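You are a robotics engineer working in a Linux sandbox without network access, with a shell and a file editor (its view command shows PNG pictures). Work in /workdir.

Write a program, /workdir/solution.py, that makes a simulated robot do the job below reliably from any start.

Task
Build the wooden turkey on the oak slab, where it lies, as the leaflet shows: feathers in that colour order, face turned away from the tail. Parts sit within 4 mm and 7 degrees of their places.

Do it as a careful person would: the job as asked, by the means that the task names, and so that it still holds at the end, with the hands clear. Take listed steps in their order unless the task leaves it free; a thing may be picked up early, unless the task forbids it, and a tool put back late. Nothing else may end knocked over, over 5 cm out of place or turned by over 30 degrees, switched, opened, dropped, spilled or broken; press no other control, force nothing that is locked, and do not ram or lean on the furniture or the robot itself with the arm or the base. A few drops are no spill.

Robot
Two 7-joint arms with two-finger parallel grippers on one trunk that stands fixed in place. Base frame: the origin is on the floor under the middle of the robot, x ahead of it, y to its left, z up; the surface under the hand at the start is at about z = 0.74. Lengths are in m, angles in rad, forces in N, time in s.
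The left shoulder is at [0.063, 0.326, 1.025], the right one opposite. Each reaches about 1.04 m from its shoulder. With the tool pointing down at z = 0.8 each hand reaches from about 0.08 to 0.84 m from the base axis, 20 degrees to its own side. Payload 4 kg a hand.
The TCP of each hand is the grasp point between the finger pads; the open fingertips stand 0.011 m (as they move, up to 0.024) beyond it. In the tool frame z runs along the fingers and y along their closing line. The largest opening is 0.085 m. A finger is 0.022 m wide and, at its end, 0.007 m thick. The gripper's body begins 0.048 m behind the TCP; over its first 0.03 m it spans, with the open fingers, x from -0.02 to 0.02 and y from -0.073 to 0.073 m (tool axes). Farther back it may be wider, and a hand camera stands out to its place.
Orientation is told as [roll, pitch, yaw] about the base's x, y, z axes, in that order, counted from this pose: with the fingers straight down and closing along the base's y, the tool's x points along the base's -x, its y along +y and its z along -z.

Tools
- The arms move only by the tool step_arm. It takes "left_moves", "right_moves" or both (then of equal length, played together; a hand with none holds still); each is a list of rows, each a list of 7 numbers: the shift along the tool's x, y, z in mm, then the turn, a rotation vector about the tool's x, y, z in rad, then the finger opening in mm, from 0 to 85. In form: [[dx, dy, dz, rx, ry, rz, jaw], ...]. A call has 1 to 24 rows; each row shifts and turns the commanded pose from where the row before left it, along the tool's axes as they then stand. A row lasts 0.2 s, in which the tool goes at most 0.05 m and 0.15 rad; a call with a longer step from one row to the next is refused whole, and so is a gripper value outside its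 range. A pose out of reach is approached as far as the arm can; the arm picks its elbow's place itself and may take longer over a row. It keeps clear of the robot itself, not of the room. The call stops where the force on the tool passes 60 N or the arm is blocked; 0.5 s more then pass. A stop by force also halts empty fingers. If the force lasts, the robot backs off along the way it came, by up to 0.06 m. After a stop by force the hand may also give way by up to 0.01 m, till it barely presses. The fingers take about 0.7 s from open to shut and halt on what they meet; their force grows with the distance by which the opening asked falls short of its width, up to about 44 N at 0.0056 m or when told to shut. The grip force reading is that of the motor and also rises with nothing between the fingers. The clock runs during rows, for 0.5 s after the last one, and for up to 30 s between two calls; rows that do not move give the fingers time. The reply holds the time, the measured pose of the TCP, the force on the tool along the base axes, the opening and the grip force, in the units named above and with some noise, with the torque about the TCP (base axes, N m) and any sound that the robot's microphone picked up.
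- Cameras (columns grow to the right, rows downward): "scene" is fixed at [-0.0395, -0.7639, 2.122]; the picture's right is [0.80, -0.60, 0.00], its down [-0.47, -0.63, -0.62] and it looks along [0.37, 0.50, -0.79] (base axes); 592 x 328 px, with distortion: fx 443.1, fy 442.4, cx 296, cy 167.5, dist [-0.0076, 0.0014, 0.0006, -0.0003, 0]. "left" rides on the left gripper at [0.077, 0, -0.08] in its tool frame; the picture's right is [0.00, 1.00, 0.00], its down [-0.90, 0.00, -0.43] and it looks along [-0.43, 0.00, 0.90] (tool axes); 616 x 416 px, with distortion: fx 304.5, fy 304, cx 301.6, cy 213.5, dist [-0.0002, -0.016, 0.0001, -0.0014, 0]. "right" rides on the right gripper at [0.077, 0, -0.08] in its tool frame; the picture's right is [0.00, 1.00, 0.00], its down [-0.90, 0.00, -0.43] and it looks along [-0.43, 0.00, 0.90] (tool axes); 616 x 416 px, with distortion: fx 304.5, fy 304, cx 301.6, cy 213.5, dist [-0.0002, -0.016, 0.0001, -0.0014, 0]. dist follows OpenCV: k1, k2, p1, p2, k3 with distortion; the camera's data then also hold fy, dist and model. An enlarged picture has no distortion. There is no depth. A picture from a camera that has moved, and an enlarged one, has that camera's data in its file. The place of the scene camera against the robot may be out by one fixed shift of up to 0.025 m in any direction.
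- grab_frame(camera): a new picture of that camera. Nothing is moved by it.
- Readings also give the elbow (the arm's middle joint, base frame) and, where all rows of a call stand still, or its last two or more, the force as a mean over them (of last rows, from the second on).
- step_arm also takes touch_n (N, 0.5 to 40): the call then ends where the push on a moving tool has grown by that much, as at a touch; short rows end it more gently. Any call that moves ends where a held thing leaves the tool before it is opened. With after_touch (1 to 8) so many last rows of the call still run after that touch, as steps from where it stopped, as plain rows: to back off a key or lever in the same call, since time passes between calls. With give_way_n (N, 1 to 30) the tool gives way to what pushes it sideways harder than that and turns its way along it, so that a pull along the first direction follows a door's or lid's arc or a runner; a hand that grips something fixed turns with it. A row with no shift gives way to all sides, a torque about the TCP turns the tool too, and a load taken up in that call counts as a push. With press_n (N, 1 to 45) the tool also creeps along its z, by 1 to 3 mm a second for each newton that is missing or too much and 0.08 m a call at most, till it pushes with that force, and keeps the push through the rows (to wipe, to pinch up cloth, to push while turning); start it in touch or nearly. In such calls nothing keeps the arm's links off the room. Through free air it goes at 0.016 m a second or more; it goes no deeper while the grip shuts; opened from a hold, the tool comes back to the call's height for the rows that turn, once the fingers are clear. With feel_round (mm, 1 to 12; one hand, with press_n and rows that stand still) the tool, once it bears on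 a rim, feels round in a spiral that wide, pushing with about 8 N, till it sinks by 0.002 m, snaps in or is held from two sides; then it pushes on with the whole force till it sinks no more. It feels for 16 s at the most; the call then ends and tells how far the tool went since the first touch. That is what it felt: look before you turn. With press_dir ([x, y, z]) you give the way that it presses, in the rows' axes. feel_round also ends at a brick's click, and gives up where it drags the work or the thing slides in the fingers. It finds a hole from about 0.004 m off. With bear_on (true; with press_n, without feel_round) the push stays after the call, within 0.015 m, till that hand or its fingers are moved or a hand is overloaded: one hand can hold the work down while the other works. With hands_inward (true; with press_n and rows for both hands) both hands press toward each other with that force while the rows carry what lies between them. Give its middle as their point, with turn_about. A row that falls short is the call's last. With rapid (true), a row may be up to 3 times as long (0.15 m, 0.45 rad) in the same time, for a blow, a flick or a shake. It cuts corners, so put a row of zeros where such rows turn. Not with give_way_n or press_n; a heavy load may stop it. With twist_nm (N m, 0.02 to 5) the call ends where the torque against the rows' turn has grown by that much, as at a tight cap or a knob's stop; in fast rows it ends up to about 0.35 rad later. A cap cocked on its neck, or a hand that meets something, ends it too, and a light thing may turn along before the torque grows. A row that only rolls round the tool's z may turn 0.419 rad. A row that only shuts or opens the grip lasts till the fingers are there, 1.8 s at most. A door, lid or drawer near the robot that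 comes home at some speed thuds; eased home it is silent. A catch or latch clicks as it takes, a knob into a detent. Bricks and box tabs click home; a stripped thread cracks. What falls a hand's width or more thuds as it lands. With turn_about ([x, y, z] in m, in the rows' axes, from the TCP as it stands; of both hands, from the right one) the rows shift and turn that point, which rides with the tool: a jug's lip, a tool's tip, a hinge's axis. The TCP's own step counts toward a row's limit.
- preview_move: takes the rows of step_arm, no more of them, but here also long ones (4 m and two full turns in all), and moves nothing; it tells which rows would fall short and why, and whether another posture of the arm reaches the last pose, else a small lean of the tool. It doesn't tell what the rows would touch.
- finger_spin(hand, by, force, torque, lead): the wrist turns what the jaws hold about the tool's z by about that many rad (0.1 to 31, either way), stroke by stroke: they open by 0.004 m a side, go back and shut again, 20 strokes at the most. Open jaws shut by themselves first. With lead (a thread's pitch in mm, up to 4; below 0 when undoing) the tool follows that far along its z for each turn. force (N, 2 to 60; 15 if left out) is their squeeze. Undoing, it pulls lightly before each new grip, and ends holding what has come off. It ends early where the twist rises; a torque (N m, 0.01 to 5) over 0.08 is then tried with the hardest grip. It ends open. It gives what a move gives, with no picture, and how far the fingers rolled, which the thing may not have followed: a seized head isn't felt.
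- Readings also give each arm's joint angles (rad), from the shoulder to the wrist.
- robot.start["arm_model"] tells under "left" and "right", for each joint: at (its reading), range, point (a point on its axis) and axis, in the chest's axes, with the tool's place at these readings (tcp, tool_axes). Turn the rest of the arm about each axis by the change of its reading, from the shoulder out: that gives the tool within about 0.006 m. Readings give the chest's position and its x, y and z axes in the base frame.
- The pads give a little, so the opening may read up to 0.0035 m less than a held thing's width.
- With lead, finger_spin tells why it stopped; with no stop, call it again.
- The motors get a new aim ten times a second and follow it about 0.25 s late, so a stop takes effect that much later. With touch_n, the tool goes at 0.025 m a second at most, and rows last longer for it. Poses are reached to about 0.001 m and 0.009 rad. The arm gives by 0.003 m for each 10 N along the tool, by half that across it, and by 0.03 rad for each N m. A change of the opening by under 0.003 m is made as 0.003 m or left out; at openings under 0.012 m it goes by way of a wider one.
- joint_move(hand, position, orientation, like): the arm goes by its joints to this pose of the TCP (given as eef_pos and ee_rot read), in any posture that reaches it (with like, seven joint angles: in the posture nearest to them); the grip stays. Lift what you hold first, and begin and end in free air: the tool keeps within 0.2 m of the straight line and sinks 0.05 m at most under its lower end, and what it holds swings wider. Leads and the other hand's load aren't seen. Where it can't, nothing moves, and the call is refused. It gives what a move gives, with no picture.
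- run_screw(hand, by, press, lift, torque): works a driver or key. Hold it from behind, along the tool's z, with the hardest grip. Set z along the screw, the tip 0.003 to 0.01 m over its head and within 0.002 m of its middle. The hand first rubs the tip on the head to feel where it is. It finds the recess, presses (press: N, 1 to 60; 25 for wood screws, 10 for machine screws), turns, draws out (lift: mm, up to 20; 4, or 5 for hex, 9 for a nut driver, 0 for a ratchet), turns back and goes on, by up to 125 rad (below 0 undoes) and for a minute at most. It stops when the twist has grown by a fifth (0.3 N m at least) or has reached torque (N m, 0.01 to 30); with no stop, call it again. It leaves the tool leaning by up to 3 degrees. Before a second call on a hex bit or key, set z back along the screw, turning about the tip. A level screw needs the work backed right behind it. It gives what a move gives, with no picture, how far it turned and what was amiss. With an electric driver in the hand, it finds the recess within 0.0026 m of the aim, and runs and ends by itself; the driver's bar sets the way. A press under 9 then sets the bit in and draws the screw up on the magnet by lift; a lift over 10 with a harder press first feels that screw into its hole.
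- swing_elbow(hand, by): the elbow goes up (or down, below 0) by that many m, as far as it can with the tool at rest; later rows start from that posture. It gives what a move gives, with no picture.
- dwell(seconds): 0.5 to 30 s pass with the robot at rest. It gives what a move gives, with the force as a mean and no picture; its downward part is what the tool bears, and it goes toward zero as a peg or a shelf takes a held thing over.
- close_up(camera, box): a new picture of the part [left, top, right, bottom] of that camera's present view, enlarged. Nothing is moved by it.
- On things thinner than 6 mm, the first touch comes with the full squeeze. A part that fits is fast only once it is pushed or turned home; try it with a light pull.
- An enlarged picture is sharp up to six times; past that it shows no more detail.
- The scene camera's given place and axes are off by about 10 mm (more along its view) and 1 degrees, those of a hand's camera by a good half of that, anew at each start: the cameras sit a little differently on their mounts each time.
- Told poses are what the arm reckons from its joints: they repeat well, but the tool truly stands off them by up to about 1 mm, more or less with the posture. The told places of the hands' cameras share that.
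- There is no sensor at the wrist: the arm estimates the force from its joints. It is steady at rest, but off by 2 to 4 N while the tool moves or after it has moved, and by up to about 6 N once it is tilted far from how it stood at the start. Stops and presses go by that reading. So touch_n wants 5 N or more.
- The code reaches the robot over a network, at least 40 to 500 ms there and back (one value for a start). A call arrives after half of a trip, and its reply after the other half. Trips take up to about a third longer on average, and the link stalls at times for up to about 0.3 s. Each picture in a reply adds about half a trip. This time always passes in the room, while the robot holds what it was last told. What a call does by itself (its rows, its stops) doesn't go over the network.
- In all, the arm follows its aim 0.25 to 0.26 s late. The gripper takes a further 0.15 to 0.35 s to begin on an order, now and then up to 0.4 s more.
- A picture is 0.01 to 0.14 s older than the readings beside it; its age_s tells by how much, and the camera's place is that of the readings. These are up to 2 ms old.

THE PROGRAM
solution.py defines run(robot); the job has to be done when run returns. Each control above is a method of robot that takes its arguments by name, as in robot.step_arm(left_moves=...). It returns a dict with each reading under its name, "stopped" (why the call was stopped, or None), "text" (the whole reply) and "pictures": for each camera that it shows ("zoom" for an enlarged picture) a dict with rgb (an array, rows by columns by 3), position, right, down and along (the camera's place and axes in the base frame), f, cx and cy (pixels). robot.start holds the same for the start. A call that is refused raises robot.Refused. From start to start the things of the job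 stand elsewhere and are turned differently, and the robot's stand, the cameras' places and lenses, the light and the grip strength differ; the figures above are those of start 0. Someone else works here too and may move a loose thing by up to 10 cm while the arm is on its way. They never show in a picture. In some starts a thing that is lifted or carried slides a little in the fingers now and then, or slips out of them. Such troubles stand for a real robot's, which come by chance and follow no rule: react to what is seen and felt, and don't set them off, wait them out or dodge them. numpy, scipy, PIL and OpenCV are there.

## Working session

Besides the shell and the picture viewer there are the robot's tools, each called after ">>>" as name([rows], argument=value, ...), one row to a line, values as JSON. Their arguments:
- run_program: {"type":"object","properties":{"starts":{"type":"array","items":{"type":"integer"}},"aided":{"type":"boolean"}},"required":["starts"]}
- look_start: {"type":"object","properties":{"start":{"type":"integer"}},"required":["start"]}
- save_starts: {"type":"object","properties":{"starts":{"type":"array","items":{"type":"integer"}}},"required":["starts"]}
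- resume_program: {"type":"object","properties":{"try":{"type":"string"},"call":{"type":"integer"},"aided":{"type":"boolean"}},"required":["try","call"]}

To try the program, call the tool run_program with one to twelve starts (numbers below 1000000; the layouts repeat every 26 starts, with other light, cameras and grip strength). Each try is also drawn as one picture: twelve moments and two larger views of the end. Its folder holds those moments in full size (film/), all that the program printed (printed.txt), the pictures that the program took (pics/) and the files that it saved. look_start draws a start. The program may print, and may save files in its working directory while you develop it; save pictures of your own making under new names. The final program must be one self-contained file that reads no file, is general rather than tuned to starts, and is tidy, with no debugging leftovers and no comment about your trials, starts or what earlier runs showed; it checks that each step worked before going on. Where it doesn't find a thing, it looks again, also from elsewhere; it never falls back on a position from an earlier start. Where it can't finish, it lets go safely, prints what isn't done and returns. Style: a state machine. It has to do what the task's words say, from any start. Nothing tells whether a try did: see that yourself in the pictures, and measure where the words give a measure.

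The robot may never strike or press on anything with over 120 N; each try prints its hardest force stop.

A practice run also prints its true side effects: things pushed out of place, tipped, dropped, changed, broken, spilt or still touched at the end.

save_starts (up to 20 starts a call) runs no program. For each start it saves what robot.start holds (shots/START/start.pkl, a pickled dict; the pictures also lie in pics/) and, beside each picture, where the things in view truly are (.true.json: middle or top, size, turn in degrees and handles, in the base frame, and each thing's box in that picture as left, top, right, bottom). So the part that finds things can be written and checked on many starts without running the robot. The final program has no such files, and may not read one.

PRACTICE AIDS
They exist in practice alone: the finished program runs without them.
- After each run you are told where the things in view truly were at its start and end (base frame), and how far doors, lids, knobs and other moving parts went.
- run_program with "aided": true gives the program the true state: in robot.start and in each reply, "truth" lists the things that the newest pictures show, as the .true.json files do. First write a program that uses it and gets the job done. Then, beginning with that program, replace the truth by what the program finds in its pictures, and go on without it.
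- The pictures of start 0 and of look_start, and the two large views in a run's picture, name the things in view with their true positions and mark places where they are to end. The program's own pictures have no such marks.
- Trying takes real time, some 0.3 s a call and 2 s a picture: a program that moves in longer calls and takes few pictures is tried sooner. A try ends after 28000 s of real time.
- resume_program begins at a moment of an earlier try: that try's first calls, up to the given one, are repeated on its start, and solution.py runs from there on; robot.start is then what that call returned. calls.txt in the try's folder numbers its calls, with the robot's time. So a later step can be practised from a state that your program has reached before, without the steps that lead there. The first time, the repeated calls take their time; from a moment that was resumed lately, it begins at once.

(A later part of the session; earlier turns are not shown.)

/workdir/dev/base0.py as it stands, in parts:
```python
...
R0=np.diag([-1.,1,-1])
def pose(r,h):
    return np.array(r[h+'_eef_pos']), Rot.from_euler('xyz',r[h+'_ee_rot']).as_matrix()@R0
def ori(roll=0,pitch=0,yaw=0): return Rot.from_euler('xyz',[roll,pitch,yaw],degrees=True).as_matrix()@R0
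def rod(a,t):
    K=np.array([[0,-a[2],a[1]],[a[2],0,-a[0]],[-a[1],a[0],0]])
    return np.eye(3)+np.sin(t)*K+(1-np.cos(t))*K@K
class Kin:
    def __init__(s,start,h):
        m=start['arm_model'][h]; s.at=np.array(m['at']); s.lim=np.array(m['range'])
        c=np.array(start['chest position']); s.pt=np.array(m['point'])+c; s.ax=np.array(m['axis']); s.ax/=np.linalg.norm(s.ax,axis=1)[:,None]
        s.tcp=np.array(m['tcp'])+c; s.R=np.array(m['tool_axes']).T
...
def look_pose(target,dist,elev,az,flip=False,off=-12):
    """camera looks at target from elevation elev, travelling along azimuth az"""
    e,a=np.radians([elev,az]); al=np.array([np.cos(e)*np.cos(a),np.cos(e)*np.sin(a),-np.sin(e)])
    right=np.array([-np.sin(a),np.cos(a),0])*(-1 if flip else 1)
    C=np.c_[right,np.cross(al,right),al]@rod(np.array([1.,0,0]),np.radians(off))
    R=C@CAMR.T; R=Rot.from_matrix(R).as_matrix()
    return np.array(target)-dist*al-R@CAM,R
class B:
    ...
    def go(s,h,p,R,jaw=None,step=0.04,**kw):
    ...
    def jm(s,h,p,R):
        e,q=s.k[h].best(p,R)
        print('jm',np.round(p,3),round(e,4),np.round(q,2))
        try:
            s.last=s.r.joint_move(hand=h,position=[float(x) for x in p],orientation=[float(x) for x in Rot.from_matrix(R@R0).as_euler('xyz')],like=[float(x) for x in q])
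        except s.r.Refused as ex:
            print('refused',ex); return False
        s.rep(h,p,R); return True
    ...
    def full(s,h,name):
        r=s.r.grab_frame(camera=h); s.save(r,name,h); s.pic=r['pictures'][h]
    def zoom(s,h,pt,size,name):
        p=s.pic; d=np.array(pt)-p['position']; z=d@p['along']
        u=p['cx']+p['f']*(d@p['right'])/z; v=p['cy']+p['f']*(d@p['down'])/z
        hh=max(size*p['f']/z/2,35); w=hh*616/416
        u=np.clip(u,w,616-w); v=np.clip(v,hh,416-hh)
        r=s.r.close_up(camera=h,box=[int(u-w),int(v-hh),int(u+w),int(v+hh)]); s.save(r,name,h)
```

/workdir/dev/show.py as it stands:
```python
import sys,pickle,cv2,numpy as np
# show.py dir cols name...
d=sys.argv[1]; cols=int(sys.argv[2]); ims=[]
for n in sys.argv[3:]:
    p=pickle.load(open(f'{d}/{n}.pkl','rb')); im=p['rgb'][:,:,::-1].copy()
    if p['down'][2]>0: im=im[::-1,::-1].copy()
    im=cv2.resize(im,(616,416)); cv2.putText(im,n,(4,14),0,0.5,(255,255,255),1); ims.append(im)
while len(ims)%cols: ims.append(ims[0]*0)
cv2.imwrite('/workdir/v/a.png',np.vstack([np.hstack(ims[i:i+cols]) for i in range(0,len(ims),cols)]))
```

View /workdir/v/a.png

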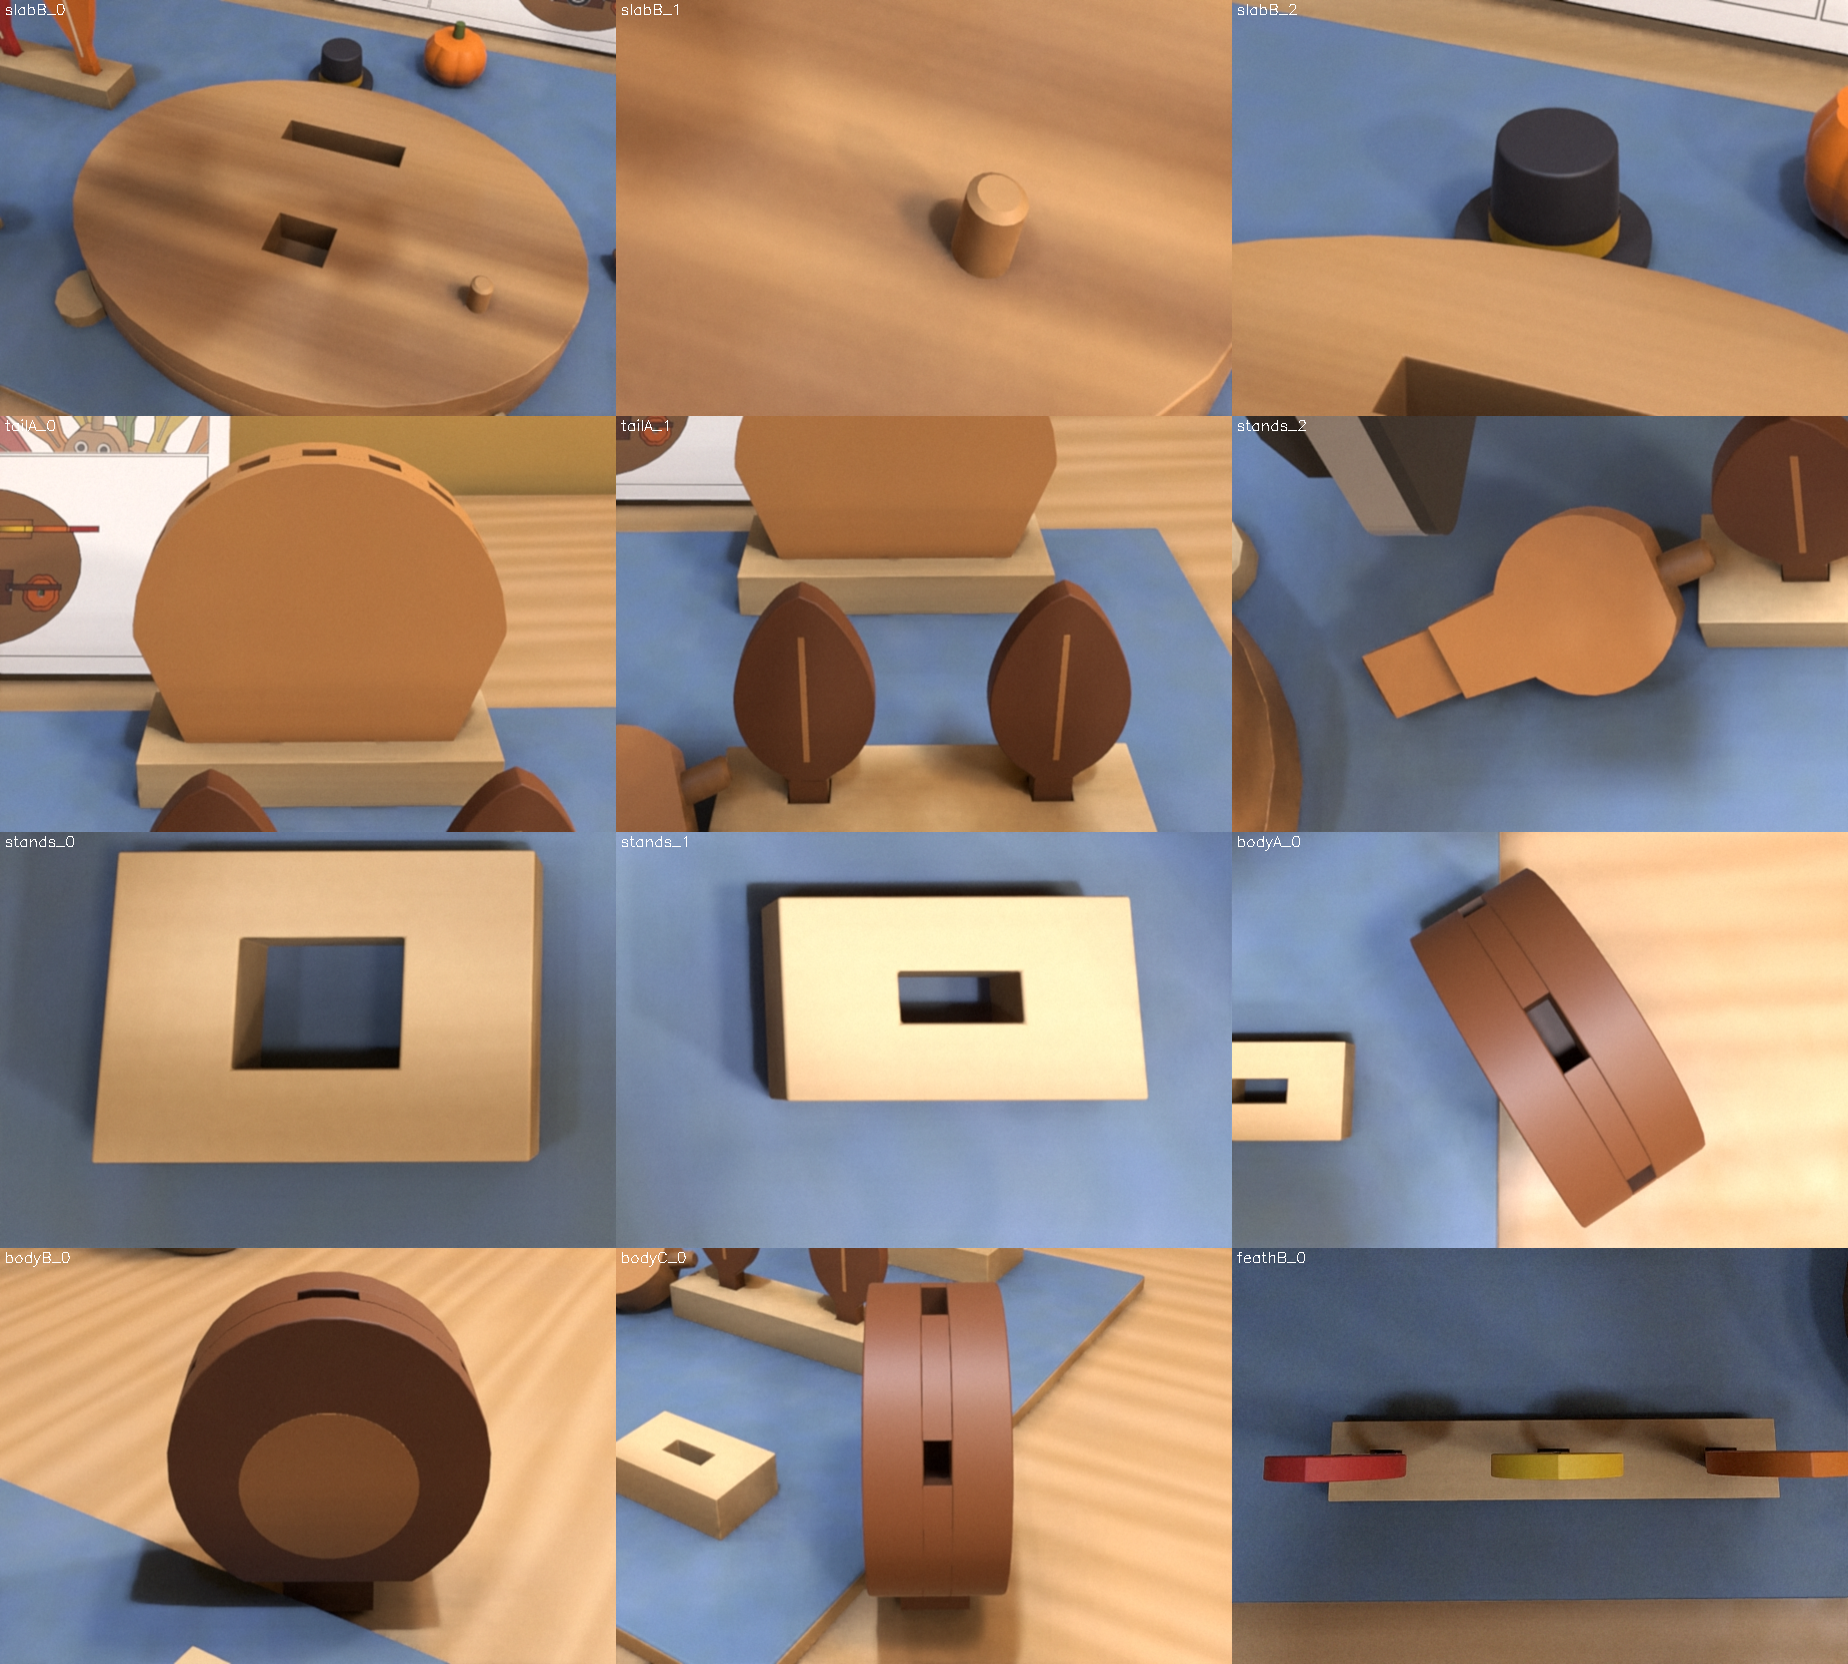

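```bash
cd /workdir/dev; cat > rect.py <<'E'
import pickle,cv2,numpy as np
def load(f): return pickle.load(open(f,'rb'))
def proj(p,X):
    d=X-p['position']; z=d@p['along']; x=(d@p['right'])/z; y=(d@p['down'])/z
    if 'dist' in p:
        k1,k2,p1,p2,k3=p['dist']; r=x*x+y*y; g=1+k1*r+k2*r*r
        x,y=x*g+2*p1*x*y+p2*(r+2*x*x),y*g+p1*(r+2*y*y)+2*p2*x*y
    return p['cx']+p['f']*x,p['cy']+p.get('fy',p['f'])*y
def rect(p,o,eu,ev,ur,vr,ppm=5,grid=10):
    u=np.arange(ur[0]*ppm,ur[1]*ppm)/ppm; v=np.arange(vr[1]*ppm,vr[0]*ppm,-1)/ppm
    U,V=np.meshgrid(u,v); X=np.array(o)+(U[...,None]*np.array(eu)+V[...,None]*np.array(ev))/1000
    a,b=proj(p,X); im=cv2.remap(p['rgb'][:,:,::-1],a.astype('f4'),b.astype('f4'),cv2.INTER_CUBIC)
    im=np.ascontiguousarray(im); ov=im.copy()
    for g in range(-(-ur[0]//grid)*grid,ur[1],grid):
        x=int((g-ur[0])*ppm); cv2.line(ov,(x,0),(x,im.shape[0]),(0,255,0),1)
    for g in range(-(-vr[0]//grid)*grid,vr[1],grid):
        y=int((vr[1]-g)*ppm); cv2.line(ov,(0,y),(im.shape[1],y),(0,255,0),1)
    im=cv2.addWeighted(im,0.75,ov,0.25,0)
    for g in range(-(-ur[0]//grid)*grid,ur[1],grid): cv2.putText(im,str(g),(int((g-ur[0])*ppm)+1,10),0,0.33,(255,255,255),1)
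    for g in range(-(-vr[0]//grid)*grid,vr[1],grid): cv2.putText(im,str(g),(1,int((vr[1]-g)*ppm)-1),0,0.33,(255,255,255),1)
    return im
def tile(rows):
    rs=[]
    for r in rows:
        h=max(i.shape[0] for i in r); rs.append(np.hstack([np.pad(i,((0,h-i.shape[0]),(0,4),(0,0))) for i in r]))
    w=max(i.shape[1] for i in rs)
    cv2.imwrite('/workdir/v/a.png',np.vstack([np.pad(i,((0,4),(0,w-i.shape[1]),(0,0))) for i in rs]))
E
python3 - <<'E'
from rect import *
D='../runs/005_start8/'
S=np.array([0.59,-0.025,0.748])
a=rect(load(D+'stands.pkl'),S+[0,0,0.018],[0,1,0],[1,0,0],(-400,-100),(-120,200),2.5,20)
b=rect(load(D+'feathB.pkl'),S+[0,0,0.018],[0,1,0],[1,0,0],(100,400),(-120,120),2.5,20)
c=rect(load(D+'slabB_0.pkl'),S+[0,0,0.030],[0,1,0],[1,0,0],(-130,130),(-100,100),3,10)
d=rect(load(D+'tailA_0.pkl'),S+[0.15,-0.26,0],[0,1,0],[0,0,1],(-70,70),(-5,125),4.5,10)
tile([[a,b],[c,d]])
E
```

```text
(no output)
```

View /workdir/v/a.png

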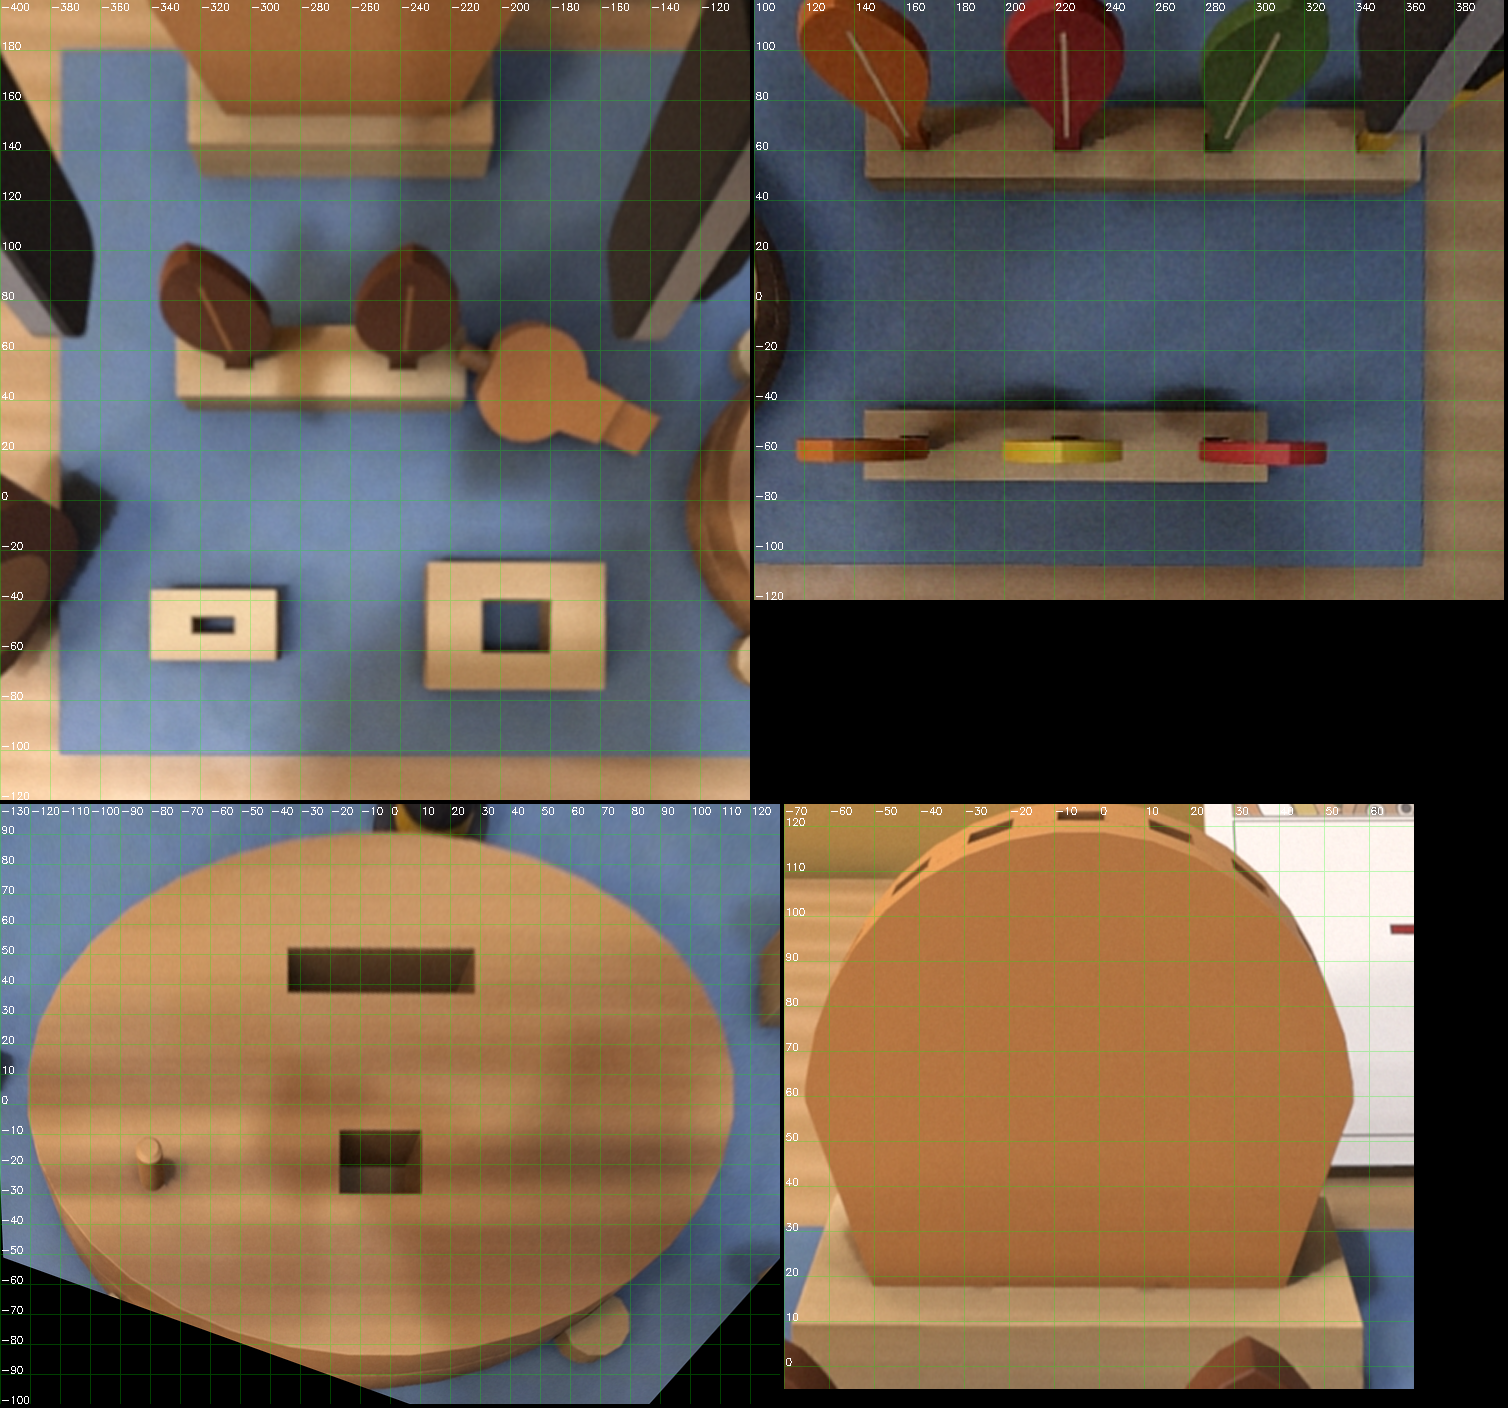

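```bash
cd /workdir/dev; cat > look2.py <<'E'
def run(robot):
    b=B(robot); T={t['name']:np.array(t['centre']) for t in robot.start['truth']}
    S=T['oak slab']*[1,1,0]
    up=lambda z:np.array([0,0,z])
    def snap(h,name,zooms):
        b.last=robot.dwell(seconds=0.5)
        b.full(h,name)
        o='left' if h=='right' else 'right'
        pickle.dump({k:v for k,v in b.last.items() if k!='pictures'},open(name+'_r.pkl','wb'))
        for i,(pt,sz) in enumerate(zooms): b.zoom(h,pt,sz,f'{name}_{i}')
    def view(h,name,tg,dist,elev,az,zooms,flip=False):
        p,R=look_pose(tg,dist,elev,az,flip)
        if b.jm(h,p,R): snap(h,name,zooms)
    def grip(h,j):
        b.jaw[h]=j; b.last=robot.step_arm(**{h+'_moves':[[0,0,0,0,0,0,j]]}); print('grip',b.last[h+'_opening'],b.last[h+'_grip_force'])
    def spin(h,a):
        p,R=pose(b.last,h); b.go(h,p,R@rod(np.array([0,0,1.]),np.radians(a)))
    sl=S+[0,0,0.778]
    b.go('left',[0.4,0.45,1.05],ori())
    z=[(sl,0.19),(sl+[0.01,-0.02,0],0.11)]
    view('right','cR0',sl,0.36,70,20,z)
    view('right','cR1',sl,0.36,65,80,z)
    view('right','cR2',sl,0.36,45,50,z)
    view('right','cR3',sl,0.36,85,170,z)
    b.jm('right',np.array([0.45,-0.4,1.05]),ori(0,0,90))
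    view('left','cL0',sl,0.36,70,-20,z)
    view('left','cL1',sl,0.36,65,-80,z)
    view('left','cL2',sl,0.36,45,-50,z)
    view('left','cL3',sl,0.36,85,-170,z)
    P=np.array([0.5,-0.08,1.0])
    p,R=look_pose(P,0.33,12,-90); b.jm('left',p,R)
    b.jm('right',P,ori(0,0,90))
    for j in (85,36,5):
        grip('right',j); snap('left',f'g{j}',[(P+up(0.07),0.22)]); b.full('right',f'own{j}')
    grip('right',85); spin('right',-90); snap('left','gside',[(P+up(0.07),0.22)]); spin('right',90)
    def show(name,c,sz,turns):
        b.go('right',P,ori(0,0,90))
        snap('left',name+'0',[(P+up(c),sz)]); b.full('right',name+'own'); 
        for i,a in enumerate(turns):
            spin('right',a); snap('left',f'{name}{i+1}',[(P+up(c),sz)])
    # tail holder
    t=T['tail holder']; g=np.array([t[0],t[1],0.850]); R=ori(0,0,90)
    grip('right',45); b.go('right',g+up(0.1),R); b.go('right',g,R); grip('right',0); b.go('right',g+up(0.1),R)
    show('tail',-0.04,0.14,[-90])
    b.go('right',P,ori(0,0,90))
    g=S+[0.04,0,0.862]
    b.go('right',g+up(0.03),R); b.go('right',g+up(0.02),R); b.go('right',g+up(0.02),R)
    b.go('right',g-up(0.004),R,touch_n=8); print(b.last['text'])
    b.last=robot.step_arm(right_moves=[[0,0,0,0,0,0,0]]*5,press_n=12,feel_round=4); print(b.last['text'])
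    grip('right',45); b.go('right',g+up(0.12),R)
    # head
    hd=T['turkey head']; R=ori(0,0,25+90)
    g=hd+[-0.004,-0.008,0]; g[2]=0.776
    R=ori(0,0,25)
    grip('right',60); b.go('right',g+up(0.12),ori(0,0,90)); b.go('right',g+up(0.12),R); b.go('right',g,R,touch_n=10); grip('right',0); b.go('right',g+up(0.14),R)
    show('head',-0.015,0.09,[-90,180])
    b.go('right',P,ori(75,0,0)@R0@ori(0,0,90)); snap('left','headU',[(P,0.09)])
    b.go('right',P,ori(0,0,90)); b.go('right',g+up(0.14),R); b.go('right',g+up(0.001),R,touch_n=10); grip('right',60); b.go('right',g+up(0.14),R)
    for nm,key in (('hat','turkey hat'),('pump','wooden pumpkin')):
        g=T[key].copy(); g[2]=0.777; R=ori(0,-15,0)@R0@ori(0,0,60)
        grip('right',55); b.go('right',np.array([0.62,-0.1,0.97]),ori(0,0,90)); b.go('right',g+[-0.04,0,0.14],R); b.go('right',g,R,touch_n=10); grip('right',0); b.go('right',g+[-0.05,0,0.2],R)
        show(nm,-0.01,0.06,[90])
        b.go('right',P,ori(0,0,90));b.go('right',P,ori(75,0,0)@R0@ori(0,0,90)); snap('left',nm+'U',[(P,0.06)])
        b.go('right',P,ori(0,0,90)); b.go('right',g+[-0.05,0,0.2],R); b.go('right',g+up(0.001),R,touch_n=10); grip('right',55); b.go('right',g+[-0.05,0,0.2],R)
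    # wing
    g=S+[0.055,-0.30,0.812]; R=ori(0,0,90)
    grip('right',30); b.go('right',g+up(0.16),R); b.go('right',g,R); grip('right',0); b.go('right',g+up(0.14),R)
    show('wing',-0.025,0.1,[-90])
    b.go('right',g+up(0.14),R); b.go('right',g+up(0.025),R); b.go('right',g+up(0.02),R);b.go('right',g,R,touch_n=8); print(b.last['text']); grip('right',30); b.go('right',g+up(0.2),R)
    # feather
    P=np.array([0.5,0.08,1.0]); p,R=look_pose(P,0.33,12,90); b.jm('right',p,R)
    g=S+[-0.057,0.23,0.84]; R=ori(0,0,-90)
    b.jm('left',g+up(0.16),R); grip('left',30); b.go('left',g,R); grip('left',0); b.go('left',g+up(0.14),R)
    b.go('left',P,R); snap('right','fe0',[(P+up(-0.035),0.13),(P+up(-0.08),0.05)]); b.full('left','feown')
    spin('left',-90); snap('right','fe1',[(P+up(-0.035),0.13),(P+up(-0.08),0.05)])
E
cat base0.py look2.py > ../solution.py
```

```text
(no output)
```

>>> run_program(starts=[8], aided=true)

```text
start 8: the program ran to its end; ended at 348 s after 203 calls; force stops 0; side effects: tk feather2 is still touched; picture: runs/006_start8/film.png
truly, at the start (base frame, m): tail holder middle [0.75, -0.285, 0.807], turned -90.0 degrees; red feather middle [0.533, 0.265, 0.804], turned -90.0 degrees; orange feather middle [0.653, 0.145, 0.804], turned -90.0 degrees; yellow feather middle [0.533, 0.205, 0.804], turned -90.0 degrees; green feather middle [0.653, 0.265, 0.804], turned -90.0 degrees; yellow feather middle [0.653, 0.325, 0.804], turned -90.0 degrees; orange feather middle [0.533, 0.145, 0.804], turned -90.0 degrees; red feather middle [0.653, 0.205, 0.804], turned -90.0 degrees; turkey body middle [0.553, -0.421, 0.788], turned 32.0 degrees; turkey wing middle [0.645, -0.26, 0.789], turned -90.0 degrees; turkey wing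 middle [0.645, -0.325, 0.789], turned -90.0 degrees; turkey head middle [0.635, -0.199, 0.758], turned 25.0 degrees; turkey hat middle [0.714, 0.001, 0.762], turned 175.0 degrees; wooden pumpkin middle [0.748, -0.065, 0.768], turned 10.0 degrees; oak slab middle [0.59, -0.025, 0.771], turned -90.0 degrees; turkey board middle [0.635, -0.025, 0.753], turned -90.0 degrees
truly, at the end (base frame, m): tail holder middle [0.629, -0.025, 0.821], turned -90.0 degrees; red feather middle [0.532, 0.265, 0.804], turned -90.0 degrees; orange feather middle [0.652, 0.145, 0.804], turned -90.0 degrees; yellow feather middle [0.502, 0.08, 0.965], turned 0.0 degrees; green feather middle [0.652, 0.265, 0.804], turned -90.0 degrees; yellow feather middle [0.652, 0.325, 0.804], turned -90.0 degrees; orange feather middle [0.533, 0.145, 0.804], turned -90.0 degrees; red feather middle [0.653, 0.205, 0.804], turned -90.0 degrees; turkey body middle [0.553, -0.421, 0.788], turned 32.0 degrees; turkey head middle [0.633, -0.183, 0.758], turned -10.0 degrees; turkey hat middle [0.714, 0.001, 0.762], turned 175.0 degrees; wooden pumpkin middle [0.752, -0.065, 0.768], turned 1.0 degrees; oak slab middle [0.589, -0.025, 0.771], turned -90.0 degrees; turkey board middle [0.635, -0.025, 0.753], turned -90.0 degrees
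, -1.133] F [-0.2, -1.9, 2.2] op 0.0061 stopped in row 1 (right hand): the force on the tool changed by as much as was asked; the commanded pose now lies on the row's line, as far along as the tool got ["stopped in row 1 (right hand): the force on the tool changed by as much as was asked; the commanded pose now lies on the row's line, as far along as the tool got"]
time_s: 322.3
left_eef_pos: [0.4998, 0.1374, 1.1038]
left_ee_rot: [0.007, -1.123, -1.581]
left_force: [0.4, 1.4, -0.3]
left_torque: [-0.11, -0.22, 0.1]
left_opening: 0.0853
left_grip_force: 0.0
left_joint angles: [-0.183, 0.447, 0.017, 1.682, -1.094, 1.499, -0.979]
left_elbow: [0.238, 0.3691, 1.4039]
right_eef_pos: [0.6454, -0.3259, 0.829]
right_ee_rot: [0.002, 0.0, 1.566]
right_force: [-0.2, -1.9, 2.2]
right_torque: [0.13, -0.05, -0.02]
right_opening: 0.0061
right_grip_force: 39.4
right_joint angles: [0.384, 0.955, 0.787, 1.283, -0.677, 1.175, -1.133]
right_elbow: [0.3838, -0.207, 1.264]
right joints allow a turn about the tool's z of: [2.094, -5.236]
chest position: [-0.0001, 0.0, 1.0247]
chest axes: [[1.0, 0.0, 0.0], [0.0, 1.0, 0.0], [0.0, 0.0, 1.0]]
stopped in row 1 (right hand): the force on the tool changed by as much as was asked; the commanded pose now lies on the row's line, as far along as the tool got
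grip 0.0299 0.0
right t 325.6 err [-0.7  0.2 -0.1] [-0.06 -0.34  0.18] q [0.363, 0.78, 0.862, 0.983, -0.564, 1.58, -1.248] F [-1.4, 0.0, 1.4] op 0.0299 None []
jm [ 0.5   -0.137  1.104] 0.0 [-0.2   0.45  0.    1.68 -1.09  1.49 -0.98]
right t 328.8 err [ 0.  -0.3  0.9] [-0.2  -0.05 -0.21] q [-0.197, 0.443, 0.0, 1.684, -1.091, 1.489, -0.988] F [-0.6, -0.8, 0.2] op 0.0299 None []
jm [0.533 0.205 1.   ] 0.0 [ 0.26  0.46 -0.    1.4   0.    1.28 -1.83]
left t 332.9 err [ 0.5  0.4 -0.1] [0.06 0.11 0.1 ] q [0.272, 0.466, 0.028, 1.398, -0.012, 1.279, -1.815] F [-1.6, -1.1, 1.4] op 0.0853 None []
grip 0.0303 0.0
left t 336.0 err [ 0.7 -0.3 -0.5] [0.06 0.23 0.1 ] q [0.279, 0.654, 0.038, 1.646, -0.03, 0.846, -1.803] F [-2.1, -0.4, 0.7] op 0.0303 None []
grip 0.0061 38.9
left t 339.0 err [-0.4  0.2 -0.7] [ 0.11  0.23 -0.07] q [0.271, 0.482, 0.024, 1.442, -0.012, 1.222, -1.813] F [-0.8, 0.0, -0.5] op 0.0061 None []
left t 340.7 err [ 0.4 -0.5  1.2] [-0.23  0.   -0.07] q [0.517, 0.503, 0.005, 1.333, -0.005, 1.304, -2.079] F [-1.7, -0.9, 0.3] op 0.0061 None []
left t 346.5 err [ 0.  -0.5  0.2] [ 0.11  0.11 -0.22] q [1.164, 0.771, 1.316, 1.36, -0.744, 1.552, -3.058] F [-1.8, -1.1, 1.8] op 0.0061 None []
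```

```bash
cd /workdir; grep -v -E "^(left|right|chest)[_ ](eef|ee_rot|force|torque|open|grip|joint|elbow|pos|axes)|time_s" runs/006_start8/printed.txt | cut -c1-260 | grep -n -E "grip|stopped|refus|felt|sank|short|sound|heard" | cut -c1-330 | head -40; ls runs/006_start8/*.pkl | wc -l; python3 dev/show.py runs/006_start8 3 g85_0 g36_0 g5_0 gside_0 tail0_0 tail1_0 head0_0 head1_0 head2_0 headU_0 hatU_0 pumpU_0
```

```text
24:grip 0.0853 0.1
25:grip 0.036 0.1
26:grip 0.0044 0.1
27:grip 0.0853 0.1
30:grip 0.0452 0.0
33:grip 0.0201 41.0
41:right t 131.1 err [ 0.1 -0.2  5.5] [-0.17 -0.11  0.07] q [0.504, 0.963, 0.037, 0.904, -0.026, 1.276, -2.046] F [0.7, -2.7, 1.6] op 0.0201 stopped in row 1 (right hand): the force on the tool changed by as much as was asked; the commanded pose now lies on the r
42:stopped in row 1 (right hand): the force on the tool changed by as much as was asked; the commanded pose now lies on the row's line, as far along as the tool got
46:grip 0.0452 0.0
48:grip 0.0598 0.1
51:right t 163.6 err [-0.2  3.2 24.2] [-0.14 -0.38  0.44] q [0.386, 0.899, 0.325, 1.307, -0.302, 0.977, -2.705] F [1.1, 1.9, 3.1] op 0.0598 stopped in row 4 (right hand): the force on the tool changed by as much as was asked; the commanded pose now lies on the ro
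52:grip 0.0 32.8
60:right t 201.2 err [ 1.8 -0.6 31.1] [ 0.07 -0.16  0.1 ] q [0.641, 1.026, 0.911, 1.307, -0.817, 1.187, -2.377] F [0.5, -1.6, 2.7] op 0.0 stopped in row 4 (right hand): the force on the tool changed by as much as was asked; the commanded pose now lies on the row'
61:grip 0.0605 0.1
63:grip 0.0558 0.1
66:right t 215.4 err [-17.3   3.4  67.7] [ 0.65  0.55 -0.36] q [0.834, 1.094, 0.841, 0.937, -0.705, 1.114, -2.288] F [-0.8, 2.1, 1.6] op 0.0558 stopped in row 3 (right hand): the force on the tool changed by as much as was asked; the commanded pose now lies on th
67:grip 0.0 31.8
75:right t 247.5 err [-10.1   0.3  45.6] [ 0.19 -0.04  0.18] q [0.846, 1.145, 0.906, 0.942, -0.785, 1.096, -2.243] F [-1.9, -0.2, 2.2] op 0.0 stopped in row 5 (right hand): the force on the tool changed by as much as was asked; the commanded pose now lies on the 
76:grip 0.0551 0.1
78:grip 0.0558 0.1
82:grip 0.0405 41.2
91:grip 0.0547 0.0
93:grip 0.0299 0.1
96:grip 0.0061 39.5
103:right t 322.3 err [ 0.4 -0.9 17. ] [ 0.    0.11 -0.27] q [0.384, 0.955, 0.787, 1.283, -0.677, 1.175, -1.133] F [-0.2, -1.9, 2.2] op 0.0061 stopped in row 1 (right hand): the force on the tool changed by as much as was asked; the commanded pose now lies on the 
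104:stopped in row 1 (right hand): the force on the tool changed by as much as was asked; the commanded pose now lies on the row's line, as far along as the tool got
105:grip 0.0299 0.0
111:grip 0.0303 0.0
113:grip 0.0061 38.9
103
```

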